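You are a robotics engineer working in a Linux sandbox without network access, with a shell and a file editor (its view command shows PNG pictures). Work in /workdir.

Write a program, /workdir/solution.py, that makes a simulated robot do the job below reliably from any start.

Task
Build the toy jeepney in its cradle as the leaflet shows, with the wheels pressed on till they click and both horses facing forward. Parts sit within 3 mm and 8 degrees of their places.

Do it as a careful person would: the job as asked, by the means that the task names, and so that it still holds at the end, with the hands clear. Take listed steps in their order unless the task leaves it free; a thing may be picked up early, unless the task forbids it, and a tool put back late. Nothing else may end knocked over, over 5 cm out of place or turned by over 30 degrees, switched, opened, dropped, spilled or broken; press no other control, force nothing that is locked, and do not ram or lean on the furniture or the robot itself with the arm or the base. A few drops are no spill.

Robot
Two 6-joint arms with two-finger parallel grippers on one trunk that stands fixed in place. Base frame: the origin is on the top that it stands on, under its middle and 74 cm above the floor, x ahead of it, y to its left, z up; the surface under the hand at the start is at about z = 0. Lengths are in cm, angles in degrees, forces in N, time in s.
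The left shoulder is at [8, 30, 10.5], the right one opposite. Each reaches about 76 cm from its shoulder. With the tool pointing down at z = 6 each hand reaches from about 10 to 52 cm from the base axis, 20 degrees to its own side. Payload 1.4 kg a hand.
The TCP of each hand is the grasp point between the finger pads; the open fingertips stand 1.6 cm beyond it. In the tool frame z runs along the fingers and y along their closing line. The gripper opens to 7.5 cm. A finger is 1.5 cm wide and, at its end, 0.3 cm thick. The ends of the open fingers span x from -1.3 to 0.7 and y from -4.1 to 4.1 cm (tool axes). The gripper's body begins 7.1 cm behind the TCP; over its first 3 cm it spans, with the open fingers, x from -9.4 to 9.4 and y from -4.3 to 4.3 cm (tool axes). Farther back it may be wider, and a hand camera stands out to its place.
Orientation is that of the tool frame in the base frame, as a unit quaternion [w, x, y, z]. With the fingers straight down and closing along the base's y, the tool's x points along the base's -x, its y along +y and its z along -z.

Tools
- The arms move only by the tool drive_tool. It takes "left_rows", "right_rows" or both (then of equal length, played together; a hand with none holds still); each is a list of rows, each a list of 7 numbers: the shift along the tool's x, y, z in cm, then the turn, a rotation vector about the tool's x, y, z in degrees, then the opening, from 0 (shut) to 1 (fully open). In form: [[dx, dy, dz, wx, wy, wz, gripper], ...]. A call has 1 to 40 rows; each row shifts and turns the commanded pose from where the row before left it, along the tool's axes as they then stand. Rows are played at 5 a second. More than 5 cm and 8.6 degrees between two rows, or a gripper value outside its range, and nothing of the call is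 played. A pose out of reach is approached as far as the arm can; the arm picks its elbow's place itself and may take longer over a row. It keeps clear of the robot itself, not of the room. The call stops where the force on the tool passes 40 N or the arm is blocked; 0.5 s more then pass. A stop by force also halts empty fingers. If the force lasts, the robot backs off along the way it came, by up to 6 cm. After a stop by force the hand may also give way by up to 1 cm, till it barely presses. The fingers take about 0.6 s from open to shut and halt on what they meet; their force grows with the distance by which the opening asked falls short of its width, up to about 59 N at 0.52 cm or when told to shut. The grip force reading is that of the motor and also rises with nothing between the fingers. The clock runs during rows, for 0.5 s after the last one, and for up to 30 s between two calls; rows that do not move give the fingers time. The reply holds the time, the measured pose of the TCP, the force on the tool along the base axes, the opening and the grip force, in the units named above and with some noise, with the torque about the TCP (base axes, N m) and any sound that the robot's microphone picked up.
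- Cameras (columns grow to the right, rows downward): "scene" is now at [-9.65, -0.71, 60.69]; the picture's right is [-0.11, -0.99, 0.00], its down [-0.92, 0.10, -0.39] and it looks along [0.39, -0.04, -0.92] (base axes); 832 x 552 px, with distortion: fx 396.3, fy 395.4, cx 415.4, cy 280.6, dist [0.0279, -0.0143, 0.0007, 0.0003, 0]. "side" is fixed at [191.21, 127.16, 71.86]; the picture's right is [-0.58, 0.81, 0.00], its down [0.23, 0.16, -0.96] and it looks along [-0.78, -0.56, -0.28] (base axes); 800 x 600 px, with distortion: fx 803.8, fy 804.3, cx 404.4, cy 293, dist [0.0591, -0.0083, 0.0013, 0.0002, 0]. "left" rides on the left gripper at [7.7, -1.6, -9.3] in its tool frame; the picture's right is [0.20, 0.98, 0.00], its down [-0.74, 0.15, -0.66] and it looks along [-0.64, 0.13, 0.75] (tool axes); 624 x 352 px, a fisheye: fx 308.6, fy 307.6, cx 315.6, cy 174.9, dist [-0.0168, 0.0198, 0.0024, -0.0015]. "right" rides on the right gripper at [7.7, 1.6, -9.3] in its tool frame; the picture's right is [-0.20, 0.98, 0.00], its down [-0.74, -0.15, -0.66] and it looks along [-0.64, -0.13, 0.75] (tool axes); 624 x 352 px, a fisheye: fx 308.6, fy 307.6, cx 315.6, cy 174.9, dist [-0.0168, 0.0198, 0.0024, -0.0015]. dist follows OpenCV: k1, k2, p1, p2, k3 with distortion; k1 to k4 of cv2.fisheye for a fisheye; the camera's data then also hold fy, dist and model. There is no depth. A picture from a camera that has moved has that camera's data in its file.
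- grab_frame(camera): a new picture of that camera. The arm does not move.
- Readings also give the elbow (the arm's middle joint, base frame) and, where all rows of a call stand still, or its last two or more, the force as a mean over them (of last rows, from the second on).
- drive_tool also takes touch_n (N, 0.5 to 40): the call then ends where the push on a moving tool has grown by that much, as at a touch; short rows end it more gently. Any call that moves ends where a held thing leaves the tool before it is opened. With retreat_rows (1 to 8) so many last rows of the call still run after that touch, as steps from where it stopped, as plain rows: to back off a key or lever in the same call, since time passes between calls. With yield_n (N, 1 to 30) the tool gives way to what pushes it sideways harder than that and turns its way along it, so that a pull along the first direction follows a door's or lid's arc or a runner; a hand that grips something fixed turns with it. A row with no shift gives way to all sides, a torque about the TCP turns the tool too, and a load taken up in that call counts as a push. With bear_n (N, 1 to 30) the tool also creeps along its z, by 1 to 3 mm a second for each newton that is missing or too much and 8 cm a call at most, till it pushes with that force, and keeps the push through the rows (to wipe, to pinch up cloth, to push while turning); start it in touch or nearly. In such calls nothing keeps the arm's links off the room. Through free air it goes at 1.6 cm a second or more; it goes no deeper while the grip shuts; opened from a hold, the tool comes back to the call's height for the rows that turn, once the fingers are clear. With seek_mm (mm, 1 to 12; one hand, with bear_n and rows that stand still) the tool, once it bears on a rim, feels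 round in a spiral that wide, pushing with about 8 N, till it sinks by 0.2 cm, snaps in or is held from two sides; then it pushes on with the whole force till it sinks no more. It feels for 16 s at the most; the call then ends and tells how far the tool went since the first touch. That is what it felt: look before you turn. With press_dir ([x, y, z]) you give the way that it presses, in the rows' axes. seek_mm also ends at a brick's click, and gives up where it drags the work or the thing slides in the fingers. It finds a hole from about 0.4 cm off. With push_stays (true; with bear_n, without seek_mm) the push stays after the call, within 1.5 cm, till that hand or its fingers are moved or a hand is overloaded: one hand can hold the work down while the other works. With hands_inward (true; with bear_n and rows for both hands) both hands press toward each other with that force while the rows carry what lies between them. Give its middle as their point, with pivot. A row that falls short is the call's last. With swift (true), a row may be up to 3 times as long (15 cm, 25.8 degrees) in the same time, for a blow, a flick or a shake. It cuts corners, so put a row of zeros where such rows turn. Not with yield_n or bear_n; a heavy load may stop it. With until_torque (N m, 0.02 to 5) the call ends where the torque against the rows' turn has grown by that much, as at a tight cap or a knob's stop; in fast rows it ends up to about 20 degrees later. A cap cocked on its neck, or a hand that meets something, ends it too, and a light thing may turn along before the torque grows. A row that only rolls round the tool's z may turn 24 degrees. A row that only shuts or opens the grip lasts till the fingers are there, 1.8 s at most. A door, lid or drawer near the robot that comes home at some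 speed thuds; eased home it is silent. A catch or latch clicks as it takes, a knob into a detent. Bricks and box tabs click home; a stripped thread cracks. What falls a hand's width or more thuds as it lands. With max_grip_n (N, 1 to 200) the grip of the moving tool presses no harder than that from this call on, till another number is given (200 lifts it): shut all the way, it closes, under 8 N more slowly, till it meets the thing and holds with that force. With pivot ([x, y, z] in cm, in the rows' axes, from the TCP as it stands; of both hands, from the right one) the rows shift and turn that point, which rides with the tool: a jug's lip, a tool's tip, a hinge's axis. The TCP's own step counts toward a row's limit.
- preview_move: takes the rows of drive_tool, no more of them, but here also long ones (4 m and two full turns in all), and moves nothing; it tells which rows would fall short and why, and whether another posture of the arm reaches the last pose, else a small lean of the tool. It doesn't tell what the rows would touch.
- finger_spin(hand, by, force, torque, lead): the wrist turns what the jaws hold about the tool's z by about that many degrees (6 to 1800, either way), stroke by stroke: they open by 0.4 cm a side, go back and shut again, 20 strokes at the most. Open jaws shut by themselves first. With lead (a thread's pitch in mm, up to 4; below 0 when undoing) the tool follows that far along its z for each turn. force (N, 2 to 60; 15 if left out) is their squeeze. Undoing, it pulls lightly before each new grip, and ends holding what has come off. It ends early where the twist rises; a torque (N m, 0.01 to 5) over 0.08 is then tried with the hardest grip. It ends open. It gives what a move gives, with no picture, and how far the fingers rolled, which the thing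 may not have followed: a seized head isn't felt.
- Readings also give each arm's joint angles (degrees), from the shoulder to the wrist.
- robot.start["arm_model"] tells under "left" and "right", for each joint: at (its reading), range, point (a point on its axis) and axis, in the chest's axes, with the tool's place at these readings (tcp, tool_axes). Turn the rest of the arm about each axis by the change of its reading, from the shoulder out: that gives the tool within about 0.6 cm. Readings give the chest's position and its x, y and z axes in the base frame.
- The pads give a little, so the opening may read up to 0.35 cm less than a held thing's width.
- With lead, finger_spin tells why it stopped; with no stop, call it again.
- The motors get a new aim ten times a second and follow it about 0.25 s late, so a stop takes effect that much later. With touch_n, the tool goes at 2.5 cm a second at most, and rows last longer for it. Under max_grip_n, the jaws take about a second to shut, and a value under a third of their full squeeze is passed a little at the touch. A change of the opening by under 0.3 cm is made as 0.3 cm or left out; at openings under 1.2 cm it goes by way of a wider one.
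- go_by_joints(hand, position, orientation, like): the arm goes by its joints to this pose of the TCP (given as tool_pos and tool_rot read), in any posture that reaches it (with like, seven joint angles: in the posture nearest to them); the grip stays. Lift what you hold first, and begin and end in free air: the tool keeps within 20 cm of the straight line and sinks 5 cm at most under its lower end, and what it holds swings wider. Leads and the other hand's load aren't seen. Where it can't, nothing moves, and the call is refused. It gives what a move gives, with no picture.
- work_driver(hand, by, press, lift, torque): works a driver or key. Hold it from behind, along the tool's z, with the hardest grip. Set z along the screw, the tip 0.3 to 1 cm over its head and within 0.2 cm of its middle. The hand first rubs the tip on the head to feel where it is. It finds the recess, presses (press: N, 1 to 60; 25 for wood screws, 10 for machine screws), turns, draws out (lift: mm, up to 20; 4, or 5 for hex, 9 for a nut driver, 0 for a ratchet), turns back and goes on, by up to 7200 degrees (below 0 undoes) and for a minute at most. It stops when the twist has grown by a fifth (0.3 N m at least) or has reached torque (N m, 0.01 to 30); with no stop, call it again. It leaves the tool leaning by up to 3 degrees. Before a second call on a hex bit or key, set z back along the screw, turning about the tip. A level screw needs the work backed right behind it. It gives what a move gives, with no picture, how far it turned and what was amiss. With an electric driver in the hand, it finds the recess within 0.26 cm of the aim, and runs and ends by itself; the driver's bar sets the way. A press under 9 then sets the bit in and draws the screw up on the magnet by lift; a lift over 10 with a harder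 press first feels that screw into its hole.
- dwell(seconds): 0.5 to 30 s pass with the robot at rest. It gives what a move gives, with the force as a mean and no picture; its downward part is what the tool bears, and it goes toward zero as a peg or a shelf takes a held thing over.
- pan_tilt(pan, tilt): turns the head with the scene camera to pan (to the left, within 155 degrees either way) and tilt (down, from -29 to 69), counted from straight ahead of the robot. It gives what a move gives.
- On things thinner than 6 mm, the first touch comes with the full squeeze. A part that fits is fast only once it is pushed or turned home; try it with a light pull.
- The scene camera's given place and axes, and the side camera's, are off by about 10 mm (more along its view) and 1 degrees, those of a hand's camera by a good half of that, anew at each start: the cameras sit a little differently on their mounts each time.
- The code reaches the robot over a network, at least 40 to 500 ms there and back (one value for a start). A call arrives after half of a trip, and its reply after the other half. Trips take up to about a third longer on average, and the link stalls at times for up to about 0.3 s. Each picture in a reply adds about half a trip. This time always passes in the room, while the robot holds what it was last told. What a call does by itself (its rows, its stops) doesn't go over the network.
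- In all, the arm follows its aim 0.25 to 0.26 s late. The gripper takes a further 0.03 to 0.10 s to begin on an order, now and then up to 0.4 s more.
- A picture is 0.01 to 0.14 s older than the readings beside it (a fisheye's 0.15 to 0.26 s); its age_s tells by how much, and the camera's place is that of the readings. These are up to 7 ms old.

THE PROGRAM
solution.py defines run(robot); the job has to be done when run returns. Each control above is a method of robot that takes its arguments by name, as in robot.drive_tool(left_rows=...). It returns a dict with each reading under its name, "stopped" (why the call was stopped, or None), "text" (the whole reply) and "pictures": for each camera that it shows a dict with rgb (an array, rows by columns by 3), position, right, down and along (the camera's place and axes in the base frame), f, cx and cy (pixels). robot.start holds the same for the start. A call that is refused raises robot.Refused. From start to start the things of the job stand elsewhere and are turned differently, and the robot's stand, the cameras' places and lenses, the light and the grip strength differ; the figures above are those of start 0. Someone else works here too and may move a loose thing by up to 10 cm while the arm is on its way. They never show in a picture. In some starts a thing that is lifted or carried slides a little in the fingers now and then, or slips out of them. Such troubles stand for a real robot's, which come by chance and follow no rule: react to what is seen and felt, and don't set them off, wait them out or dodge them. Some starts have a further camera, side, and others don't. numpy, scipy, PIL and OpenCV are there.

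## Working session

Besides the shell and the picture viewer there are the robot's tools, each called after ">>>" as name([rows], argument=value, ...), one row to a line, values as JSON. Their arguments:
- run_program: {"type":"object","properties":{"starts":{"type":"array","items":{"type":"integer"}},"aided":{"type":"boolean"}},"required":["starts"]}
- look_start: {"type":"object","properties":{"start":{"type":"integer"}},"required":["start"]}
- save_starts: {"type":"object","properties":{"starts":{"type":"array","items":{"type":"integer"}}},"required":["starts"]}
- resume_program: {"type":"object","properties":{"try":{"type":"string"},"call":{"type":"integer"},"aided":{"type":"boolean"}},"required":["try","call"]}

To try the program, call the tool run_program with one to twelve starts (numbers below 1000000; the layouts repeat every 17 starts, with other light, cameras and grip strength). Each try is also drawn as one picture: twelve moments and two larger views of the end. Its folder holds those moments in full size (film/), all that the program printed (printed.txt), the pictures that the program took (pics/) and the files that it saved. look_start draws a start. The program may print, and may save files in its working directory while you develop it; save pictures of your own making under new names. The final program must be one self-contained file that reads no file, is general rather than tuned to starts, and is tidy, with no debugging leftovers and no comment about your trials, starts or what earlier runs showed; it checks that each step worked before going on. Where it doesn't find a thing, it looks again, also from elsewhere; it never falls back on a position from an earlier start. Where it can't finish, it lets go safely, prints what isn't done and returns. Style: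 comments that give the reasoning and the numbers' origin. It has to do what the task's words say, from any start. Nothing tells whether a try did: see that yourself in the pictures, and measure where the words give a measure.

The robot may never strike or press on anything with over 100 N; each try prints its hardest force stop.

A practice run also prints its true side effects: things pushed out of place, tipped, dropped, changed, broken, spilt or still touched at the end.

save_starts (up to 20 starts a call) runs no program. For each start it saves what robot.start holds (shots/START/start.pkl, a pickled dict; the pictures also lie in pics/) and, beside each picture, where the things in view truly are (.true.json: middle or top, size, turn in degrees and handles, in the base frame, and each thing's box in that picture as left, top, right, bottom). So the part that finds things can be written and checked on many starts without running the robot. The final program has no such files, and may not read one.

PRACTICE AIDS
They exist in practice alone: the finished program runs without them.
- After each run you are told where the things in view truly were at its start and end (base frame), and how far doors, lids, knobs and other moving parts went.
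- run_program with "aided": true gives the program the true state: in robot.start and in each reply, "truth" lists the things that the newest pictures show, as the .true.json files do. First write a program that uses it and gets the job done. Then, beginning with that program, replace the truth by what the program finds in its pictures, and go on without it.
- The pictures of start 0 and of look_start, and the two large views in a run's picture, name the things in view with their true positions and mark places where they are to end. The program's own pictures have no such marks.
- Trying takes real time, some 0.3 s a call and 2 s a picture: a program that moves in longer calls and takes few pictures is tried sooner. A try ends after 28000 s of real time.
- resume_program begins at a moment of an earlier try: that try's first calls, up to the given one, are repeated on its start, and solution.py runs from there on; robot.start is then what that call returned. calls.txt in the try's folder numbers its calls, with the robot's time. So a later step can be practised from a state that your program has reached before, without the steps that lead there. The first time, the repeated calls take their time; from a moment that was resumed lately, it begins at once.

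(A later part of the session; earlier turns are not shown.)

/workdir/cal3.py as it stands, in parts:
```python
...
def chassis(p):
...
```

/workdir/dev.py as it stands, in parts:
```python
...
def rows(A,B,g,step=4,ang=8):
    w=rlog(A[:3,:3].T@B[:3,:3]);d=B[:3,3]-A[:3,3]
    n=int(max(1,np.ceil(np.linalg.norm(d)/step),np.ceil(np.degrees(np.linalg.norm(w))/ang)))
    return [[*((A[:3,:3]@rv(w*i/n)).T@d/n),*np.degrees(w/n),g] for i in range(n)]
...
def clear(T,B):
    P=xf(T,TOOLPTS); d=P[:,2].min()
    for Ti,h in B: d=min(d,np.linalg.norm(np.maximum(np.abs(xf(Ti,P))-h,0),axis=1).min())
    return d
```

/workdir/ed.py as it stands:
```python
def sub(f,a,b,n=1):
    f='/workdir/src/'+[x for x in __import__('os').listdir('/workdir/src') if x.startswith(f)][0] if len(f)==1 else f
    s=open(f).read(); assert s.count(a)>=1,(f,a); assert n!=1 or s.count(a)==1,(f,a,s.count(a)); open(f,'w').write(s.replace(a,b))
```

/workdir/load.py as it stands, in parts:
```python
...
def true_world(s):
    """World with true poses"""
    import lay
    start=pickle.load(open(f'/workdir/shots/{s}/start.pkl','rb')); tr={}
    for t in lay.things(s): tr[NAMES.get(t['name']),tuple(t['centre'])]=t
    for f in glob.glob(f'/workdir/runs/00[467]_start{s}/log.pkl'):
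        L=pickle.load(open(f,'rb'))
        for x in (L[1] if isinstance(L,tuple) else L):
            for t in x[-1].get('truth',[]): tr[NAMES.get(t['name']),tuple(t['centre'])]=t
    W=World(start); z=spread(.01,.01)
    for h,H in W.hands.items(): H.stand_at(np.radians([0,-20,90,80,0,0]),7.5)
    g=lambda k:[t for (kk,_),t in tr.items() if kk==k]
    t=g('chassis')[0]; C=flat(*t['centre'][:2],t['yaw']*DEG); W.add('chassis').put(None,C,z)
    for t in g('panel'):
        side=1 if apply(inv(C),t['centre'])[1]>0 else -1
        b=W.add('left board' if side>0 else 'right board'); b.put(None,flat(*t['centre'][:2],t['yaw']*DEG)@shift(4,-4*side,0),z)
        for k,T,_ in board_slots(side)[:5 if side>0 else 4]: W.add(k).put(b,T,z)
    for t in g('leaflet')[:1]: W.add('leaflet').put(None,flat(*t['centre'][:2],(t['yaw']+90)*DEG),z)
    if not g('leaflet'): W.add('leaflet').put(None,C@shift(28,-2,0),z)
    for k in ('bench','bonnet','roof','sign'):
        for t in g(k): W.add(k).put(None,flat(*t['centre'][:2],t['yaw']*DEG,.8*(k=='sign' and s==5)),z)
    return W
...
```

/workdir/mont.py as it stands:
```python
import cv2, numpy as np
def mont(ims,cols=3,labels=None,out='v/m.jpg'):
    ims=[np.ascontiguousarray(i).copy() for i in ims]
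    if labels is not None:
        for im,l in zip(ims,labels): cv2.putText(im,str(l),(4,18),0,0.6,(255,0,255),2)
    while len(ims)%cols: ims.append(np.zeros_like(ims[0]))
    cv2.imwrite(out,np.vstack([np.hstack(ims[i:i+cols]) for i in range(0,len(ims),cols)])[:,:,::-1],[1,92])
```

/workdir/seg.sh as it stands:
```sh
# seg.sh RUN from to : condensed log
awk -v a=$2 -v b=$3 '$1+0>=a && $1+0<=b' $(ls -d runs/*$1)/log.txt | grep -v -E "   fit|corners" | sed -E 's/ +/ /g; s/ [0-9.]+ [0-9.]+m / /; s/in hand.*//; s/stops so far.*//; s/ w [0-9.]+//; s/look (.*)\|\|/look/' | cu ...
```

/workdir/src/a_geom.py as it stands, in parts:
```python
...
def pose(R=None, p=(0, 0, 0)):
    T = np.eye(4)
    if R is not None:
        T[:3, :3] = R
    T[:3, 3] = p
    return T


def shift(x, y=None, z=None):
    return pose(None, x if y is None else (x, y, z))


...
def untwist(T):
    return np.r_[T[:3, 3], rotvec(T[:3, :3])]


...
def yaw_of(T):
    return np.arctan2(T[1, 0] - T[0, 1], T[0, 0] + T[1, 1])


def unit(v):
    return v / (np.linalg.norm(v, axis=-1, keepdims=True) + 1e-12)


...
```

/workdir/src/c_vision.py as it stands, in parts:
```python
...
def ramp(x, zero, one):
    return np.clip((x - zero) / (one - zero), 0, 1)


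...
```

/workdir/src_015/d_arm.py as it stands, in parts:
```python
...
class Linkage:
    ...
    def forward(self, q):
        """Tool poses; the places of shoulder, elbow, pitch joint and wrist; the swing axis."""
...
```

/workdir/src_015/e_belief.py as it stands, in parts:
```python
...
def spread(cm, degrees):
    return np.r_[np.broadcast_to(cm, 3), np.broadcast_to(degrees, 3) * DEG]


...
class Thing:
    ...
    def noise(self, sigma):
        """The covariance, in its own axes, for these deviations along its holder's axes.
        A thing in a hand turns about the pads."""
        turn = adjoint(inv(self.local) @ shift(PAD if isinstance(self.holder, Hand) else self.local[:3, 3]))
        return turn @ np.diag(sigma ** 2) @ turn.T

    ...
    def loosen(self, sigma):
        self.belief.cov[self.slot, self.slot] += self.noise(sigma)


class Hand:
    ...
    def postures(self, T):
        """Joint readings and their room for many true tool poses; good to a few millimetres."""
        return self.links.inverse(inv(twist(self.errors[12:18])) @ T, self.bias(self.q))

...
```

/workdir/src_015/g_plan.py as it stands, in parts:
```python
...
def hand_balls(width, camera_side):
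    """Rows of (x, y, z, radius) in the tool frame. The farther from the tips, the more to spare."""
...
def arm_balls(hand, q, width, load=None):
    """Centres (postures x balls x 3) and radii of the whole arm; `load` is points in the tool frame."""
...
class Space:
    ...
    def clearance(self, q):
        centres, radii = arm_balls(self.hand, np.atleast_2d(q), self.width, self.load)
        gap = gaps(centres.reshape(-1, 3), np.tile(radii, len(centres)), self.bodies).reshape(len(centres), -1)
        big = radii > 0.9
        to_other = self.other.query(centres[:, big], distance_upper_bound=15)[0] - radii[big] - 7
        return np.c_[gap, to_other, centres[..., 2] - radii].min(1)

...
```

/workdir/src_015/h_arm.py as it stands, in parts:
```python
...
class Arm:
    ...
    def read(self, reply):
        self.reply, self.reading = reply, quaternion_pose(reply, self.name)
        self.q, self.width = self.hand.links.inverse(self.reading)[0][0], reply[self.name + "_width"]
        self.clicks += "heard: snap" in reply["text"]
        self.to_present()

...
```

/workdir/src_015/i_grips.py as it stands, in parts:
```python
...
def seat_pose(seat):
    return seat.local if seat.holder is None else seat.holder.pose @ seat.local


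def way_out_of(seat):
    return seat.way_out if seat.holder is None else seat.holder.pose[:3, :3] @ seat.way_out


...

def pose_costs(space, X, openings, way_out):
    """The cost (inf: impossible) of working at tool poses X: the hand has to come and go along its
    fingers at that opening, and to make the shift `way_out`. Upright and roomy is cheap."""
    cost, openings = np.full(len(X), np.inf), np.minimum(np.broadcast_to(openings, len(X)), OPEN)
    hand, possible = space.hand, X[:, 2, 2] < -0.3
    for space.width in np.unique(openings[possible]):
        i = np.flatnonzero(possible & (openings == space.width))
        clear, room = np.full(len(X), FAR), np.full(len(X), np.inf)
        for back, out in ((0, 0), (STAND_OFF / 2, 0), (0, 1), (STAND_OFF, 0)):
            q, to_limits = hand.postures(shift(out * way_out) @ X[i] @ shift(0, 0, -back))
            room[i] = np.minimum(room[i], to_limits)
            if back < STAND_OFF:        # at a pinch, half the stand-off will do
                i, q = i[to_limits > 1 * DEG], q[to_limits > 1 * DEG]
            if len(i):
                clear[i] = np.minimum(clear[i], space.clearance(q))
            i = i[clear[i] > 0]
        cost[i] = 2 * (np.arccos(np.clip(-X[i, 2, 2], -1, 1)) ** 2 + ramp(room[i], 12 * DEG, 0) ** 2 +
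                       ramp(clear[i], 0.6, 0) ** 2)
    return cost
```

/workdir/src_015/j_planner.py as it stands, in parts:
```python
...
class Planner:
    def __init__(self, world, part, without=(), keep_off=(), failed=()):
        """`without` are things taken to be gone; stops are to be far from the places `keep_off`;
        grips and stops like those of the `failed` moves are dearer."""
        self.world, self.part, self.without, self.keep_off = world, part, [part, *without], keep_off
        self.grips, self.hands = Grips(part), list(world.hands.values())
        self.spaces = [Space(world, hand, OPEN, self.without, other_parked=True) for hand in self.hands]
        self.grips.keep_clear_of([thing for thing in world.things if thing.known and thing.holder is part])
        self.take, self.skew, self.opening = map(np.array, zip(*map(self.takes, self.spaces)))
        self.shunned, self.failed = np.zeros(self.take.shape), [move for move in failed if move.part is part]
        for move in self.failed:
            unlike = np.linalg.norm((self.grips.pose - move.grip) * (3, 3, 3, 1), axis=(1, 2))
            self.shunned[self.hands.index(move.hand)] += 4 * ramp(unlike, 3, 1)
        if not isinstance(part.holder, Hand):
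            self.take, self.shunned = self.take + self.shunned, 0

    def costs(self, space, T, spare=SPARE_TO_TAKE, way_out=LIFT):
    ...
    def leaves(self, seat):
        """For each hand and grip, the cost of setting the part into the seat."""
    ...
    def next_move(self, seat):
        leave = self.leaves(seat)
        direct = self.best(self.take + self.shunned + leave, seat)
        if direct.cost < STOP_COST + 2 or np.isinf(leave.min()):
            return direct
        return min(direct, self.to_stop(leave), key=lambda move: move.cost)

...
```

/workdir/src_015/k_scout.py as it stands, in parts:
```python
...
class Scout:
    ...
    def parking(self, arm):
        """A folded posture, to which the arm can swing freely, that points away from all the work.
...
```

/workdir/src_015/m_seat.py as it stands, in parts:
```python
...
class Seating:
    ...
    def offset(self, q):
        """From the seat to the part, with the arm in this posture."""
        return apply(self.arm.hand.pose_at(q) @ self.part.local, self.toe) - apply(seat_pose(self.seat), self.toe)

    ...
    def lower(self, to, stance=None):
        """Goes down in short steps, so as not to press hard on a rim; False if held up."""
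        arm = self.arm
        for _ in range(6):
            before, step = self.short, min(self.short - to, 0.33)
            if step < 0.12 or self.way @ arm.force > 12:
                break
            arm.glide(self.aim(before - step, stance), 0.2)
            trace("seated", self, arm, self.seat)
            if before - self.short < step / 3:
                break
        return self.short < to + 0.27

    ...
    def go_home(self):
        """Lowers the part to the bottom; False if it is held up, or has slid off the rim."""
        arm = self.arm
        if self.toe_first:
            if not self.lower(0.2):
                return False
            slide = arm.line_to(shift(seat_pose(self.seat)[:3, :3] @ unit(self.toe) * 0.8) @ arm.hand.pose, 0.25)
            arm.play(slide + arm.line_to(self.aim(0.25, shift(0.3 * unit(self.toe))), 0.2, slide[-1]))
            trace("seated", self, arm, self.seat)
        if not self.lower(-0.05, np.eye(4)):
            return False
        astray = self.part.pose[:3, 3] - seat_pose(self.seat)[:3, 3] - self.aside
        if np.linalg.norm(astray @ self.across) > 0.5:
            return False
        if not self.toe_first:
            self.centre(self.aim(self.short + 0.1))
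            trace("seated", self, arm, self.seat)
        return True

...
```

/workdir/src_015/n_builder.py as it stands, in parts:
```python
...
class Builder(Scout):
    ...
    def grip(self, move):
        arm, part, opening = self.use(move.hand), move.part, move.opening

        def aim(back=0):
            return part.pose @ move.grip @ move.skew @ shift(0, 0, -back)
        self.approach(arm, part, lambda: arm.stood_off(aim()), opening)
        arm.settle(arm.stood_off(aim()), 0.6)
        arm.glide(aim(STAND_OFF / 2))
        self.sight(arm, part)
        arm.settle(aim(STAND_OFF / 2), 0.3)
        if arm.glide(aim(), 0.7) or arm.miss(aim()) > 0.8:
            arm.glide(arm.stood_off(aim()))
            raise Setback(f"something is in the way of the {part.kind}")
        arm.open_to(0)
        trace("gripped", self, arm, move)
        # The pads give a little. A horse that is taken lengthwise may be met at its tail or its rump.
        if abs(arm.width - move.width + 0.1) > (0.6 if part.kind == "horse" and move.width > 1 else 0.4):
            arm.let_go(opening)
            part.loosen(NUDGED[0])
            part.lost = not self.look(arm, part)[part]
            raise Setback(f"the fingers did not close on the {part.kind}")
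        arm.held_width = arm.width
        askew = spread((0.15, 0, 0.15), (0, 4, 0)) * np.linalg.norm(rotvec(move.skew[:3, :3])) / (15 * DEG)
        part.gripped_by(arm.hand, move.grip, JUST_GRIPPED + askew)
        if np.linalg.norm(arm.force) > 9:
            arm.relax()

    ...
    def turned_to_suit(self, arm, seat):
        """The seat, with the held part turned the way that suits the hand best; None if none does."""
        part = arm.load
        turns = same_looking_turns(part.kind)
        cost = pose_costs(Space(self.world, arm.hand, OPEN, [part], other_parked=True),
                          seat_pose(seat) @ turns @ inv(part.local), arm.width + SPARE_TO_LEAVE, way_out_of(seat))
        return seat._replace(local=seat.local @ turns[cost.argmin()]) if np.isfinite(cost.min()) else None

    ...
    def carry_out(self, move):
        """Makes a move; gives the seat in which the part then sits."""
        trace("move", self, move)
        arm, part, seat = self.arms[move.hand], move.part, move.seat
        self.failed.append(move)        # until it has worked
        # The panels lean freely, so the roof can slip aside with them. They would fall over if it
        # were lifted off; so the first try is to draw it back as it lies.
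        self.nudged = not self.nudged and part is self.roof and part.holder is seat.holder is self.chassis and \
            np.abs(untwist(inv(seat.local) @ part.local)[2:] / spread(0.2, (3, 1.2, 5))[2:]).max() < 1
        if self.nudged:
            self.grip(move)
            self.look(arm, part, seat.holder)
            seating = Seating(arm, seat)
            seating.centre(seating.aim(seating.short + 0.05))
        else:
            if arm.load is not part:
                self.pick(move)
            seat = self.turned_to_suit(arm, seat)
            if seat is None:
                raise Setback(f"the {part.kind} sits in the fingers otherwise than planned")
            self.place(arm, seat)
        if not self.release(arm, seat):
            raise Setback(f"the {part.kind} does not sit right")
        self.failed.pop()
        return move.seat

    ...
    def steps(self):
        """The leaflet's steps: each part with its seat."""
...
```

```bash
cd /workdir; export OMP_NUM_THREADS=1 OPENBLAS_NUM_THREADS=1; cat > /tmp/e3.py <<'E'
import sys; sys.path.insert(0,'/workdir')
from ed import sub
sub('f','sign=0.62, bench=0.5, leaflet=0.55)','sign=0.62, bench=0.5, horse=0.5, leaflet=0.55)')
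sub('f','''            if thing.kind.endswith("board"):        # it stays level
                sigmas = [sigma * (1, 1, 0, 0, 0, 1) for sigma in sigmas]
            score, k = max((self.match(shot, thing, thing.noise(sigma)).score, k) for k, sigma in enumerate(sigmas))
            if score > max(0.45, match.score + (0.12 if match.surprise < 4 else -0.02)):
                thing.loosen(sigmas[k])
                match = None
''','''            if thing.kind.endswith(("board", "chassis")):       # they stay level, and the cradle has little play
                sigmas = [sigma * (1, 1, 0, 0, 0, 1) for sigma in sigmas[:1 if thing.kind == "chassis" else 2]]
            other, sigma = max(((self.match(shot, thing, thing.noise(sigma)), sigma) for sigma in sigmas), key=lambda pair: pair[0].amount)
            if other.score > max(0.45, match.score + (0.12 if match.surprise < 4 else -0.02)) and other.amount > 0.9 * match.amount:
                thing.loosen(sigma)
                match = None
''')
sub('c','''        return (self.score - 0.25) * np.sqrt(self.length)
''','''        return (self.score - 0.25) * np.sqrt(self.length)

    @property
    def amount(self):
        """How much of the picture it explains. A wrong pose may score well by hiding most of its edges."""
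        return (self.score - 0.25) * self.length
''')
sub('g','''        return np.c_[gap, to_other, centres[..., 2] - radii].min(1)
''','''        return np.c_[gap, to_other, centres[..., 2] - radii, clear_of_itself(self.hand, q, self.width)].min(1)
''')
sub('g','''def gaps(P, radii, bodies):''','''def clear_of_itself(hand, q, width):
    """How far the hand stays from its own upper arm. The camera would touch that at 3.7 cm from its
    axis, and the robot halts when the gripper comes within 6.7 cm of it."""
    T, joints, _ = hand.links.forward(q)
    balls = hand_balls(round(width, 1), np.sign(hand.camera.local[1, 3]))
    P = balls[:, :3] @ T[:, :3, :3].transpose(0, 2, 1) + (T[:, :3, 3] - joints[:, 0])[:, None]
    axis = unit(joints[:, 1] - joints[:, 0])[:, None]
    away = np.linalg.norm(P - axis * np.clip((P * axis).sum(2, keepdims=True), 0, UPPER_ARM), axis=2)
    return 2 * (away - balls[:, 3] - np.r_[np.full(len(balls) - 6, 6.9), [4.1] * 6]).min(1)


def gaps(P, radii, bodies):''')
sub('i','[((0, 0, 1.65), 0), ((-2.2, 0, 1.65), 0.5), ((-4.2, 0, 1.65), 1.5), ((-3.5, 0, 0.9), 2)]','[((0, 0, 1.8), 0), ((-2.2, 0, 1.8), 0.5), ((-4.2, 0, 1.8), 1.5), ((-3.5, 0, 0.9), 2)]')
E
python /tmp/e3.py; cat > t80.py <<'E'
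# for every layout: best cost of leaving each part in its seat, per hand, with the jeepney built so far
from load import *
for s in map(int,sys.argv[1:]):
    W=true_world(s); B=Builder.__new__(Builder); B.world=W; g=lambda k:[t for t in W.things if t.kind==k]
    B.chassis=g('chassis')[0]; B.boards={1:g('left board')[0],-1:g('right board')[0]}; B.roof=g('roof')[0]; B.bonnet=g('bonnet')[0]; B.benches=g('bench'); B.sign=g('sign')[0]
    B.stock={k:[t for t in W.things if t.holder is b] for k,b in B.boards.items()}
    for H in W.hands.values(): H.parking=B.parking(type('A',(),dict(hand=H,q=H.q))()) if not setattr(B,'arms',W.hands.values()) else 0
    out=[]
    for part,seat in B.steps():
        P=Planner(W,part,[t for t in W.things if t.holder is None and t.kind in FACES]); L=P.leaves(seat)
        out.append(f"{part.kind[:3]} {L[0].min():.1f}/{L[1].min():.1f}>{(P.take+L).min():.1f}"); part.put(seat.holder,seat.local,spread(.01,.01))
    print(s,' '.join(out).replace('inf','-'),flush=True)
E
python t80.py 0 1 2 3 4 5 6 7 8 > /tmp/a1.txt 2>&1 & python t80.py 9 10 11 12 13 14 15 16 > /tmp/a2.txt 2>&1; wait; cat /tmp/a1.txt /tmp/a2.txt
```

```text
0 whe 0.0/0.5>0.5 whe 0.7/1.5>1.5 whe 0.0/2.5>0.6 whe 0.2/2.1>3.4 ben 0.5/0.2>5.3 ben 0.5/0.5>3.0 win 0.1/0.1>0.7 bon 0.1/0.2>0.9 pan 0.1/0.4>0.8 pan 0.1/1.9>0.5 roo 0.2/2.1>- sig 0.8/0.7>5.6 hor 0.1/0.6>4.9 hor 0.1/1.4>0.2
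1 whe 2.1/->3.2 whe 0.1/->0.9 whe 0.0/->0.5 whe 0.0/3.4>0.9 ben 0.2/->0.3 ben 0.2/->0.6 win 0.1/7.2>0.5 bon 0.1/->- pan 0.1/->0.1 pan 0.1/->0.1 roo 0.2/->6.5 sig 0.8/8.3>5.5 hor 0.4/->0.5 hor 0.3/->0.4
2 whe 0.0/->0.5 whe 0.2/->- whe 0.0/->0.5 whe 0.2/->1.2 ben 0.5/->1.4 ben 0.5/->27.6 win 0.1/2.4>2.2 bon 0.1/->- pan 0.1/->0.5 pan 0.2/->0.6 roo 0.2/->0.5 sig 0.8/5.2>2.4 hor 0.1/->0.4 hor 0.1/->5.3
3 whe 0.0/->0.6 whe -/->- whe 0.1/1.7>0.6 whe 0.2/2.0>1.2 ben 0.5/->- ben 0.9/->- win 0.2/4.9>3.4 bon 0.1/->0.5 pan 0.2/->0.5 pan 0.2/->2.6 roo 0.3/->- sig 0.8/7.2>1.4 hor 0.1/->1.4 hor 0.1/->-
4 whe 0.0/->0.6 whe 0.2/->3.3 whe 0.1/1.7>1.0 whe 0.0/->0.9 ben 0.5/->1.1 ben 0.5/->10.6 win 0.1/6.5>2.5 bon 0.1/->5.0 pan 0.1/->0.5 pan 0.2/->2.5 roo 0.2/->0.5 sig 0.8/7.7>1.4 hor 0.1/->0.4 hor 0.1/->5.7
5 whe 0.4/->1.4 whe 0.2/->2.2 whe 0.1/2.5>1.0 whe 0.0/2.0>0.9 ben 0.5/->0.6 ben 0.5/->18.2 win 0.1/6.5>0.8 bon 0.1/->- pan 0.1/->0.5 pan 0.2/->0.5 roo 0.2/->1.1 sig 0.8/7.7>1.3 hor 0.1/->0.2 hor 0.1/->3.9
6 whe 0.0/->0.5 whe 0.2/->1.2 whe 0.3/->0.6 whe 0.0/2.0>0.9 ben 0.5/->13.2 ben 0.5/->1.1 win 0.1/1.9>0.7 bon 0.1/->1.2 pan 0.1/->0.1 pan 0.1/->0.3 roo 0.2/->0.8 sig 0.8/3.7>3.9 hor 0.1/->0.2 hor 0.1/->1.0
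7 whe 0.0/->0.5 whe 0.0/->0.9 whe 0.0/3.5>0.5 whe 0.0/2.0>0.9 ben 0.3/->0.6 ben 0.3/->2.2 win 0.1/4.7>0.5 bon 0.1/->7.1 pan 0.1/->0.1 pan 0.1/->0.1 roo 0.2/->- sig 0.7/7.3>2.2 hor 0.1/->0.2 hor 0.1/->0.2
8 whe 0.0/->0.6 whe 0.2/->- whe 0.0/->0.5 whe 0.2/2.3>1.2 ben 0.5/->7.1 ben 0.5/->11.2 win 0.1/2.4>4.2 bon 0.1/->4.5 pan 0.1/->0.5 pan 0.2/->1.1 roo 0.2/->2.7 sig 0.8/5.2>1.8 hor 0.1/->1.3 hor 0.1/->11.8
9 whe 0.0/->0.6 whe 0.2/->3.2 whe 0.1/2.5>1.0 whe 0.0/2.7>0.9 ben 0.5/->5.0 ben 0.5/->2.3 win 0.1/6.5>1.7 bon 0.1/->- pan 0.1/->0.5 pan 0.2/->1.6 roo 0.2/->- sig 0.8/7.7>1.3 hor 0.1/->0.2 hor 0.1/->4.8
10 whe 0.0/->0.5 whe 0.2/->0.9 whe 0.0/2.1>0.5 whe 0.0/->0.9 ben 0.2/->1.1 ben 0.2/->4.1 win 0.1/7.2>0.6 bon 0.1/->0.7 pan 0.1/->0.1 pan 0.1/->0.1 roo 0.2/->- sig 0.8/8.3>2.8 hor 0.4/->0.5 hor 0.3/->0.5
11 whe 0.0/->0.5 whe 0.2/->2.5 whe 0.0/->0.5 whe 0.0/2.0>0.9 ben 0.5/->7.0 ben 0.5/->16.0 win 0.1/4.4>1.9 bon 0.1/->- pan 0.1/->0.2 pan 0.1/->0.5 roo 0.2/->0.5 sig 0.8/5.8>1.4 hor 0.1/->0.2 hor 0.1/->4.8
12 whe 0.0/->0.5 whe 0.7/->0.9 whe 1.9/2.5>3.2 whe 0.0/->0.9 ben 0.2/->0.2 ben 0.2/->1.8 win 0.1/7.0>1.0 bon 1.9/->4.8 pan 0.1/->0.1 pan 0.1/->0.1 roo 0.2/->- sig 1.0/7.9>2.0 hor -/->- hor 1.4/->1.5
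13 whe 0.0/->0.6 whe 0.2/->2.9 whe 0.2/->1.0 whe 0.0/->0.9 ben 0.5/->7.0 ben 0.5/->- win 0.1/6.5>0.5 bon 0.1/->- pan 0.1/->0.5 pan 0.2/->2.5 roo 0.2/->2.7 sig 0.8/7.7>1.3 hor 0.1/->0.2 hor 0.1/->2.8
14 whe 0.0/0.5>0.5 whe 0.2/1.5>1.2 whe 0.0/->0.5 whe 0.2/3.4>1.9 ben 0.5/0.2>0.7 ben 0.5/0.5>22.8 win 0.1/0.1>1.3 bon 0.1/0.2>6.0 pan 0.1/0.4>0.8 pan 0.1/1.9>0.5 roo 0.2/2.1>- sig 0.8/0.7>1.9 hor 0.1/0.6>4.2 hor 0.1/1.4>2.8
15 whe 0.0/->0.5 whe 0.0/->2.1 whe 0.0/2.5>0.5 whe 0.0/2.9>0.9 ben 0.3/->9.8 ben 0.4/->0.6 win 0.1/4.4>1.5 bon 0.1/->- pan 0.1/->0.1 pan 0.1/->0.5 roo 0.2/->4.4 sig 0.8/7.1>1.3 hor 0.1/->0.2 hor 0.1/->3.7
16 whe 0.0/->0.6 whe 0.2/->- whe 0.0/2.5>0.5 whe 0.2/2.0>1.2 ben 0.5/->5.5 ben 0.5/->- win 0.1/2.4>3.4 bon 0.1/->8.2 pan 0.1/->0.5 pan 0.2/->1.3 roo 0.2/->- sig 0.8/5.2>9.2 hor 0.1/->0.2 hor 0.1/->6.9
```

```bash
cd /workdir; export OMP_NUM_THREADS=1 OPENBLAS_NUM_THREADS=1; SRC=src_015 python t80.py 3 12; cat > t81.py <<'E'
from load import *
s=int(sys.argv[1]); K=int(sys.argv[2])
W=true_world(s); B=Builder.__new__(Builder); B.world=W; g=lambda k:[t for t in W.things if t.kind==k]
B.chassis=g('chassis')[0]; B.boards={1:g('left board')[0],-1:g('right board')[0]}; B.roof=g('roof')[0]; B.bonnet=g('bonnet')[0]; B.benches=g('bench'); B.sign=g('sign')[0]
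B.stock={k:[t for t in W.things if t.holder is b] for k,b in B.boards.items()}
for H in W.hands.values(): H.parking=B.parking(type('A',(),dict(hand=H,q=H.q))()) if not setattr(B,'arms',W.hands.values()) else 0
for part,seat in B.steps()[:K]: part.put(seat.holder,seat.local,spread(.01,.01))
part,seat=B.steps()[K]; print('chassis',B.chassis.pose[:3,3],yaw_of(B.chassis.pose)/DEG,'seat',seat_pose(seat)[:3,3],[H.links.foot for H in W.hands.values()])
P=Planner(W,part,[t for t in W.things if t.holder is None and t.kind in FACES])
for sp in P.spaces:
    X=seat_pose(seat)@P.grips.pose; sp.width=P.grips.width[0]+.7; H=sp.hand; rows=[]
    for k in np.flatnonzero(X[:,2,2]<-.3):
        q,room=H.postures(np.array([X[k],X[k]@shift(0,0,-2.25),shift(way_out_of(seat))@X[k]]))
        if room.min()>-8*DEG: rows.append((H.name[0],k,untwist(P.grips.pose[k])/spread(1,1),f'room {room.min()/DEG:.0f} clear {sp.clearance(q).min():.1f} self {clear_of_itself(H,q,sp.width).min()/2:.1f}',(q[0]/DEG).round()))
    for r in rows[:int(sys.argv[3])]: print(*r)
E
python t81.py 12 12 30
```

```text
3 whe 0.0/->0.6 whe -/->- whe 0.1/1.7>0.6 whe 0.2/2.0>1.2 ben 1.1/->- ben 1.5/->- win 0.2/4.9>3.4 bon 0.1/->0.5 pan 0.2/->0.5 pan 0.2/->2.6 roo 0.3/->- sig 0.8/7.2>1.4 hor 0.1/->1.4 hor 0.1/->-
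12 whe 0.0/->0.5 whe 0.7/->0.9 whe 0.1/2.5>0.5 whe 0.0/->0.9 ben 0.7/->0.7 ben 0.7/->2.1 win 0.1/7.0>1.0 bon 0.4/->4.7 pan 0.1/->0.1 pan 0.1/->0.1 roo 0.2/->- sig 1.0/7.9>2.0 hor 1.7/->1.8 hor 1.4/->1.5
chassis [26.1 35.   0. ] 0.0 seat [15.55 33.4   8.09] [array([ 6., 30.,  0.]), array([  6., -30.,   0.])]
l 79 [ -0.45   0.     2.76   0.   160.     0.  ] room 2 clear -3.5 self -1.7 [ 24. -50. 136.  75.  -8.  23.]
l 80 [ -0.3    0.     2.82   0.   170.     0.  ] room 6 clear -3.0 self -1.5 [ 18. -40. 133.  77.  -3.  17.]
l 81 [ -0.15   0.     2.85   0.   180.     0.  ] room 4 clear -2.1 self -1.1 [ 14. -29. 130.  80.  -0.  14.]
l 82 [   0.01    0.      2.85   -0.   -170.     -0.  ] room 1 clear -1.3 self -0.6 [ 11. -19. 127.  83.   2.  11.]
l 83 [   0.16    0.      2.83   -0.   -160.     -0.  ] room -2 clear -1.2 self -0.3 [ 10. -10. 124.  86.   3.   9.]
l 84 [   0.31    0.      2.78   -0.   -150.     -0.  ] room -5 clear -1.8 self 0.0 [  9.  -0. 121.  89.   4.   8.]
l 115 [ -1.3    0.     3.41   0.   160.     0.  ] room -1 clear -2.5 self -1.3 [ 27. -51. 135.  78.  -9.  25.]
l 116 [ -1.15   0.     3.47   0.   170.     0.  ] room 3 clear -2.5 self -1.2 [ 19. -41. 132.  80.  -3.  19.]
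l 117 [ -1.    0.    3.5   0.  180.    0. ] room 1 clear -2.0 self -1.0 [ 15. -31. 129.  82.  -0.  15.]
l 118 [  -0.84    0.      3.5    -0.   -170.     -0.  ] room -1 clear -1.4 self -0.7 [ 12. -21. 127.  85.   2.  12.]
l 119 [  -0.69    0.      3.48   -0.   -160.     -0.  ] room -4 clear -1.2 self -0.6 [ 10. -12. 124.  88.   4.  10.]
l 120 [  -0.54    0.      3.43   -0.   -150.     -0.  ] room -7 clear -1.4 self -0.7 [  9.  -3. 122.  90.   5.   8.]
```

```bash
cd /workdir; export OMP_NUM_THREADS=1 OPENBLAS_NUM_THREADS=1; cat > /tmp/e4.py <<'E'
import sys; sys.path.insert(0,'/workdir')
from ed import sub
sub('g','''    """How far the hand stays from its own upper arm. The camera would touch that at 3.7 cm from its
    axis, and the robot halts when the gripper comes within 6.7 cm of it."""''','''    """Twice the room between the hand and its own upper arm, which is known better than other gaps.
    The camera touches that arm 3.7 cm from its axis; the robot halts the gripper 4.9 cm from it."""''')
sub('g','np.full(len(balls) - 6, 6.9), [4.1] * 6]','np.full(len(balls) - 6, 5.3), [4.0] * 6]')
sub('i','[((-0.05, 0, 1.95), 0), ((-0.9, 0, 2.6), 1.0)]','[((-0.05, 0, 1.95), 0), ((-0.9, 0, 2.6), 1.0), ((0.7, 0, 1.85), 1.0)]')
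E
python /tmp/e4.py; python t81.py 12 12 30;  python t80.py 12 1 10
```

```text
chassis [26.1 35.   0. ] 0.0 seat [15.55 33.4   8.09] [array([ 6., 30.,  0.]), array([  6., -30.,   0.])]
l 115 [ -0.45   0.     2.76   0.   160.     0.  ] room 2 clear -3.3 self -1.6 [ 24. -50. 136.  75.  -8.  23.]
l 116 [ -0.3    0.     2.82   0.   170.     0.  ] room 6 clear -2.8 self -1.4 [ 18. -40. 133.  77.  -3.  17.]
l 117 [ -0.15   0.     2.85   0.   180.     0.  ] room 4 clear -1.9 self -1.0 [ 14. -29. 130.  80.  -0.  14.]
l 118 [   0.01    0.      2.85   -0.   -170.     -0.  ] room 1 clear -1.3 self -0.5 [ 11. -19. 127.  83.   2.  11.]
l 119 [   0.16    0.      2.83   -0.   -160.     -0.  ] room -2 clear -1.2 self -0.2 [ 10. -10. 124.  86.   3.   9.]
l 120 [   0.31    0.      2.78   -0.   -150.     -0.  ] room -5 clear -1.8 self 0.1 [  9.  -0. 121.  89.   4.   8.]
l 151 [ -1.3    0.     3.41   0.   160.     0.  ] room -1 clear -2.3 self -1.2 [ 27. -51. 135.  78.  -9.  25.]
l 152 [ -1.15   0.     3.47   0.   170.     0.  ] room 3 clear -2.3 self -1.1 [ 19. -41. 132.  80.  -3.  19.]
l 153 [ -1.    0.    3.5   0.  180.    0. ] room 1 clear -1.8 self -0.9 [ 15. -31. 129.  82.  -0.  15.]
l 154 [  -0.84    0.      3.5    -0.   -170.     -0.  ] room -1 clear -1.2 self -0.6 [ 12. -21. 127.  85.   2.  12.]
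l 155 [  -0.69    0.      3.48   -0.   -160.     -0.  ] room -4 clear -1.0 self -0.3 [ 10. -12. 124.  88.   4.  10.]
l 156 [  -0.54    0.      3.43   -0.   -150.     -0.  ] room -7 clear -1.4 self -0.1 [  9.  -3. 122.  90.   5.   8.]
l 186 [  0.16   0.     2.58   0.   150.     0.  ] room -6 clear -4.0 self -2.0 [ 33. -58. 140.  72. -16.  29.]
l 187 [  0.3    0.     2.66   0.   160.     0.  ] room 5 clear -3.5 self -1.8 [ 22. -48. 136.  73.  -7.  21.]
l 188 [  0.45   0.     2.72   0.   170.     0.  ] room 7 clear -2.6 self -1.3 [ 17. -38. 133.  76.  -3.  16.]
l 189 [  0.6    0.     2.75   0.   180.     0.  ] room 5 clear -1.5 self -0.8 [ 13. -28. 129.  78.  -0.  13.]
l 190 [   0.76    0.      2.75   -0.   -170.     -0.  ] room 1 clear -0.8 self -0.3 [ 11. -18. 126.  82.   2.  11.]
l 191 [   0.91    0.      2.73   -0.   -160.     -0.  ] room -2 clear -1.0 self 0.1 [ 10.  -8. 123.  85.   3.   9.]
l 192 [   1.06    0.      2.68   -0.   -150.     -0.  ] room -5 clear -2.3 self 0.4 [  9.   1. 120.  89.   4.   7.]
12 whe 0.0/->0.5 whe 0.7/->0.9 whe 0.4/2.5>1.1 whe 0.0/->0.9 ben 0.2/->0.2 ben 0.2/->1.8 win 0.1/7.0>1.0 bon 1.9/->4.8 pan 0.1/->0.1 pan 0.1/->0.1 roo 0.2/->- sig 1.0/7.9>2.0 hor -/->- hor 1.3/->1.5
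1 whe 2.1/->3.2 whe 0.1/->0.9 whe 0.0/->0.5 whe 0.0/3.4>0.9 ben 0.2/->0.3 ben 0.2/->0.6 win 0.1/7.2>0.5 bon 0.1/->- pan 0.1/->0.1 pan 0.1/->0.1 roo 0.2/->6.5 sig 0.8/8.3>5.5 hor 0.4/->0.5 hor 0.3/->0.4
10 whe 0.0/->0.5 whe 0.2/->0.9 whe 0.0/2.1>0.5 whe 0.0/->0.9 ben 0.2/->1.1 ben 0.2/->4.1 win 0.1/7.2>0.6 bon 0.1/->0.7 pan 0.1/->0.1 pan 0.1/->0.1 roo 0.2/->- sig 0.8/8.3>2.8 hor 0.4/->0.5 hor 0.3/->0.5
```

```bash
cd /workdir; export OMP_NUM_THREADS=1 OPENBLAS_NUM_THREADS=1; cat > t82.py <<'E'
import sys; sys.argv=['',sys.argv[1],'12','0']
exec(open('t81.py').read())
sp=P.spaces[0]; H=sp.hand; print(H.links.low/DEG,H.links.high/DEG); sp.width=1.28
G0=[g for g in P.grips.pose if abs(untwist(g)[4]/DEG-180)<1 or abs(untwist(g)[4]/DEG+180)<1][0]; R0=G0[:3,:3]
names={id(v):k for k,v in SHAPES.items()}
for lean,yaw in((0,0),(0,6),(0,-6),(8,0),(-8,0),(8,6),(-8,6),(8,-6),(-8,-6)):
  best=[]
  for x,z in((.7,1.85),(1.0,1.85),(.7,1.5),(.7,2.2),(1.1,1.5)):
    for t in range(-5,26,2):
        G=pose(R0@rot([0,t*DEG,0]),(x,0,z))@shift(-PAD); X=seat_pose(seat)@pose(rot([lean*DEG,0,yaw*DEG]))@G
        q,room=H.postures(np.array([X,X@shift(0,0,-2.25),shift(0,0,1.2)@X])); c,rad=arm_balls(H,q,sp.width)
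        o=min((gaps(c.reshape(-1,3),np.tile(rad,3),[b]).min(),names.get(id(b[0]))or'x') for b in sp.bodies); own=clear_of_itself(H,q,1.28)/2
        best.append((min(o[0],own.min(),room.min()/DEG/5),x,z,t,round(o[0],2),o[1],own,room/DEG))
  print(lean,yaw,*max(best,key=lambda b:b[0]))
E
python t82.py 12
```

```text
chassis [26.1 35.   0. ] 0.0 seat [15.55 33.4   8.09] [array([ 6., 30.,  0.]), array([  6., -30.,   0.])]
[-173.  -88.    2.  -88.  -88. -118.] [148. 118. 175.  88.  88. 118.]
0 0 -0.454920226238102 0.7 2.2 3 -0.27 sign [-0.45  0.43  0.01] [7.78 2.92 5.1 ]
0 6 -0.48647360281677643 0.7 2.2 5 -0.49 sign [-0.45  0.43 -0.  ] [7.19 2.34 4.48]
0 -6 -0.2265002843699775 0.7 2.2 1 -0.2 sign [-0.23  0.64  0.24] [8.28 3.41 5.64]
8 0 -0.5723387828542674 0.7 2.2 7 -0.54 sign [-0.57  0.36 -0.13] [6.73 1.83 4.  ]
-8 0 0.13386247437815868 0.7 2.2 -5 0.27 sign [0.13 1.17 0.6 ] [8.8  3.77 6.19]
8 6 -0.40778901437310155 0.7 2.2 5 -0.27 sign [-0.41  0.55  0.04] [7.36 2.44 4.66]
-8 6 -0.23384321334927316 0.7 2.2 -1 -0.18 sign [-0.23  0.74  0.23] [8.   3.05 5.33]
8 -6 -0.6867802546469753 0.7 2.2 9 -0.69 sign [-0.61  0.28 -0.18] [6.09 1.2  3.33]
-8 -6 0.19588441610919627 0.7 2.2 -5 0.2 sign [0.82 1.86 1.27] [8.38 3.37 5.78]
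```

```bash
cd /workdir; export OMP_NUM_THREADS=1 OPENBLAS_NUM_THREADS=1; cat > /tmp/e5.py <<'E'
import sys; sys.path.insert(0,'/workdir')
from ed import sub
sub('i','((0.7, 0, 1.85), 1.0)]','((0.7, 0, 2.2), 1.2)]')
sub('i','''# A place for a part: its pose in a holder's frame (None: the table), and the shift that frees it.
Seat = collections.namedtuple("Seat", "holder local way_out")


def seat_pose(seat):
    return seat.local if seat.holder is None else seat.holder.pose @ seat.local
''','''# A place for a part: its pose in a holder's frame (None: the table), the shift that frees it,
# and the turn with which the part is held there before it is let go of.
Seat = collections.namedtuple("Seat", "holder local way_out slant", defaults=[np.eye(4)])


def seat_pose(seat):
    return (seat.local if seat.holder is None else seat.holder.pose @ seat.local) @ seat.slant
''')
sub('j','''    def next_move(self, seat):
        leave = self.leaves(seat)
''','''    def next_move(self, seat):
        """Close to the arm's foot, the camera may find room only if the horse goes in at a slant.
        It then rights itself; it would stay leaning beyond 12 degrees."""
        if self.part.kind == "horse" and np.isinf(self.leaves(seat).min()):
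            slants = [pose(rot([lean * DEG, 0, turn * DEG])) for lean in (-8, 8) for turn in (0, -4, 4)]
            seat = min((seat._replace(slant=slant) for slant in slants), key=lambda seat: self.leaves(seat).min())
        leave = self.leaves(seat)
''')
sub('n','return self.carry_out(move) is seat','return self.carry_out(move).local is seat.local')
E
python /tmp/e5.py; cat > t83.py <<'E'
import sys; sys.argv=['',sys.argv[1],'12','0']
exec(open('t81.py').read())
for lean in(-8,8):
  for turn in(0,-4,4):
    L=P.leaves(seat._replace(slant=pose(rot([lean*DEG,0,turn*DEG])))); print(lean,turn,L.min(1),np.isfinite(L).sum(1),untwist(P.grips.pose[L[0].argmin()])/spread(1,1))
m=P.next_move(seat); print(m.cost,m.hand.name,m.seat.holder and m.seat.holder.kind)
E
python t83.py 12
```

```text
chassis [26.1 35.   0. ] 0.0 seat [15.55 33.4   8.09] [array([ 6., 30.,  0.]), array([  6., -30.,   0.])]
-8 0 [2.29  inf] [2 0] [ -1.15   0.     3.47   0.   170.     0.  ]
-8 -4 [2.1 inf] [5 0] [ -1.15   0.     3.47   0.   170.     0.  ]
-8 4 [inf inf] [0 0] [ -0.95   0.     2.05 127.28   0.   127.28]
8 0 [inf inf] [0 0] [ -0.95   0.     2.05 127.28   0.   127.28]
8 -4 [inf inf] [0 0] [ -0.95   0.     2.05 127.28   0.   127.28]
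8 4 [inf inf] [0 0] [ -0.95   0.     2.05 127.28   0.   127.28]
2.3422625181951524 left bonnet
```

```bash
cd /workdir; export OMP_NUM_THREADS=1 OPENBLAS_NUM_THREADS=1; cat > /tmp/e6.py <<'E'
import sys; sys.path.insert(0,'/workdir')
from ed import sub
sub('j','''            self.shunned[self.hands.index(move.hand)] += 4 * ramp(unlike, 3, 1)
        if not isinstance(part.holder, Hand):
            self.take, self.shunned = self.take + self.shunned, 0
''','''            self.shunned[self.hands.index(move.hand)] += 3 * ramp(unlike, 3, 1)
        self.take = self.take + self.shunned * (not isinstance(part.holder, Hand))
''')
sub('j','''        leave = self.leaves(seat)
        direct = self.best(self.take + self.shunned + leave, seat)
''','''        leave = self.leaves(seat) + self.shunned
        direct = self.best(self.take + leave, seat)
''')
sub('i','''def pose_costs(space, X, openings, way_out):
    """The cost (inf: impossible) of working at tool poses X: the hand has to come and go along its
    fingers at that opening, and to make the shift `way_out`. Upright and roomy is cheap."""''','''def pose_costs(space, X, openings, way_out, slack=0):
    """The cost (inf: impossible) of working at tool poses X: the hand has to come and go along its
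    fingers at that opening, and to make the shift `way_out`. Upright and roomy is cheap.
    With `slack` at 1, the margins that the joints' limits and the hand's balls have are given up."""''')
sub('i','''                i, q = i[to_limits > 1 * DEG], q[to_limits > 1 * DEG]''','''                i, q = (array[to_limits > (1 - 1.5 * slack) * DEG] for array in (i, q))''')
sub('i','i = i[clear[i] > 0]','i = i[clear[i] > -0.15 * slack]')
sub('n','arm.width + SPARE_TO_LEAVE, way_out_of(seat))','arm.width + SPARE_TO_LEAVE, way_out_of(seat), 1)')
sub('n','arm, part, seat = self.arms[move.hand], move.part, move.seat','arm, part, seat = self.use(move.hand), move.part, move.seat')
sub('n','arm, part, opening = self.use(move.hand), move.part, move.opening','arm, part, opening = self.arms[move.hand], move.part, move.opening')
sub('m','''        if not self.lower(-0.05, np.eye(4)):
            return False
''','''        # Where the part has met the rim, that tells its height better than the pictures do.
        rim = max((self.offset(q) @ self.way for q in self.misses), default=0)
        if self.lower(-0.05, np.eye(4)) > np.clip(rim - 0.45, 0.22, 0.45):
            return False
''')
sub('m','''            if not self.lower(0.2):
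''','''            if self.lower(0.2) > 0.47:
''')
sub('m','''so as not to press hard on a rim; False if held up."""''','''so as not to press hard on a rim. Gives how short it ends."""''')
sub('m','return self.short < to + 0.27','return self.short')
E
python /tmp/e6.py; bash seg.sh 015_start99 155 192 130
```

```text
 155 look hand 0.76/0.4/834, left board 0.60/1.7/554 
 155 MOVE bench left cost 8.4 grip -4.60 0.00 2.46 | 0.0 160.0 0.0 skew 15 0 -5 to chassis
 156 l rows 8 lag 0.10 0.36 0.14 | -0.7 -0.3 0.2 F 0 -0 1 
 157 look true 12.5 41.0 1.1 yaw 84 err -0.19 0.16 -0.23
 158 l rows 3 lag -0.18 0.09 -0.08 | 0.2 -0.5 0.1 F -8 2 -2 
 159 look true 12.5 41.0 1.1 yaw 84 err -0.20 0.17 -0.24
 160 l rows 4 lag -0.10 0.17 0.21 | 0.1 -0.5 -0.1 F 3 -1 2 
 161 look true 12.5 41.0 1.1 yaw 84 err -0.20 0.17 -0.25
 162 l rows 2 lag -0.10 0.18 0.30 | -0.0 -0.5 -0.0 F -5 1 -1 
 163 l rows 5 lag -0.15 0.16 0.23 | -0.1 -0.5 0.0 F -6 1 1 
 164 l rows 2 lag -0.04 0.18 0.18 | -0.1 -0.3 0.1 F 3 -1 2 
 164 gripped 1.54 of 1.5 off -0.09 -0.01 0.14 | 0.1 -0.2 -0.2
 165 l rows 5 lag 0.07 0.37 0.23 | -0.4 -0.2 0.0 F -4 -0 -0 
 166 look true 12.7 41.2 3.0 yaw 83 err -0.14 0.20 -0.33
 167 l rows 17 lag -0.08 -0.17 0.19 | -0.0 -0.5 0.2 F 3 -4 -0 
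 168 look true 5.3 -1.9 8.9 yaw 0 err 0.13 -0.02 -0.09
 169 l rows 5 lag 0.06 0.00 0.42 | -0.2 -0.4 0.0 F 0 1 2 
 170 look true 5.7 -2.0 7.4 yaw 0 err 0.04 -0.04 -0.05
 171 l rows 2 lag 0.03 0.00 0.37 | -0.2 -0.1 -0.1 F 0 -1 1 
 171 hover 0.01 -0.01 1.09 | 0.1 -0.2 -0.1 
 172 l rows 7 lag 0.09 0.02 0.43 | -0.1 -0.0 -0.2 F 2 -3 4 
 172 peck 0.03 -0.01 0.46 | 0.1 -0.1 -0.1 aim 0.00 0.00 0.00 
 173 l rows 3 lag 0.22 -0.00 0.64 | -0.2 0.0 -0.1 F 1 -2 9 
 173 seated 0.04 0.03 0.38 | -0.2 -0.1 0.0 
 174 l rows 3 lag 0.12 0.02 0.13 | -0.3 -0.1 -0.1 F 0 -2 -2 
 175 l rows 2 lag 0.18 0.04 0.09 | -0.5 -0.1 -0.1 F 1 -3 -0 
 175 hover -0.09 -0.00 1.11 | -0.1 -0.1 -0.1 
 176 l rows 7 lag 0.22 -0.02 0.53 | -0.6 -0.2 -0.2 F 1 -2 8 
 176 peck -0.30 0.09 0.79 | -0.1 0.1 -0.1 aim -0.17 0.03 -0.00 
 177 l rows 8 lag 0.16 0.11 0.55 | -0.3 -0.2 -0.1 F 2 -2 8 
 177 peck -0.22 -0.11 0.79 | 0.1 0.1 0.1 aim -0.10 -0.02 -0.00 
 178 l rows 3 lag 0.12 0.15 0.27 | -0.3 0.0 0.0 F -1 1 -2 
 179 look true 5.6 -2.0 7.2 yaw 0 err 0.02 -0.04 0.01
 180 l rows 2 lag 0.08 0.08 0.27 | -0.2 -0.2 0.1 F -2 3 -1 
 180 hover -0.05 0.19 1.09 | 0.0 0.2 0.1 
 181 l rows 7 lag 0.20 0.06 0.66 | -0.2 -0.2 0.1 F -2 3 8 
 181 peck -0.05 0.17 0.78 | -0.0 0.1 0.1 aim -0.01 0.12 0.00 
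 182 l rows 8 lag 0.25 0.01 0.66 | -0.2 -0.1 0.0 F 1 -1 11 
 182 peck 0.16 0.03 0.79 | 0.0 -0.1 -0.1 aim 0.13 -0.02 0.00 
 183 l rows 8 lag 0.25 0.01 0.64 | -0.3 -0.1 -0.1 F 2 -1 11 
 183 peck -0.15 0.04 0.78 | -0.0 -0.1 -0.2 aim -0.17 0.03 -0.00 
 184 l rows 3 lag 0.22 0.01 0.24 | -0.4 0.1 -0.2 F -3 4 -2 
 185 look true 6.1 -1.9 7.0 yaw 0 err -0.07 -0.02 0.04
 186 l rows 2 lag 0.29 -0.06 0.27 | -0.3 0.1 -0.2 F 2 0 1 
 186 hover 0.32 -0.00 1.18 | 0.1 0.0 0.0 
 187 l rows 7 lag 0.33 0.04 0.71 | -0.2 0.1 -0.5 F 1 -0 12 
 187 peck 0.15 -0.16 0.80 | 0.2 0.1 -0.2 aim 0.27 -0.07 0.00 
 188 l rows 8 lag 0.27 0.03 0.74 | -0.1 0.0 -0.4 F -0 -0 12 
 188 peck 0.07 -0.01 0.80 | 0.2 0.0 0.0 aim 0.20 0.02 0.00 
 189 l rows 8 lag 0.29 -0.04 0.70 | -0.2 0.1 -0.1 F -0 -0 13 
 189 peck 0.29 0.08 0.77 | -0.2 -0.1 0.2 aim 0.32 0.02 0.00 
 190 l rows 3 lag 0.22 -0.03 0.09 | -0.2 -0.2 -0.2 F 3 -3 0 
 191 look true 5.8 -2.0 6.8 yaw 0 err -0.11 -0.04 -0.02
 192 l rows 2 lag 0.15 -0.01 0.07 | -0.4 -0.4 -0.2 F 3 -3 1 
 192 hover -0.14 -0.17 1.06 | -0.2 0.2 -0.0 
```

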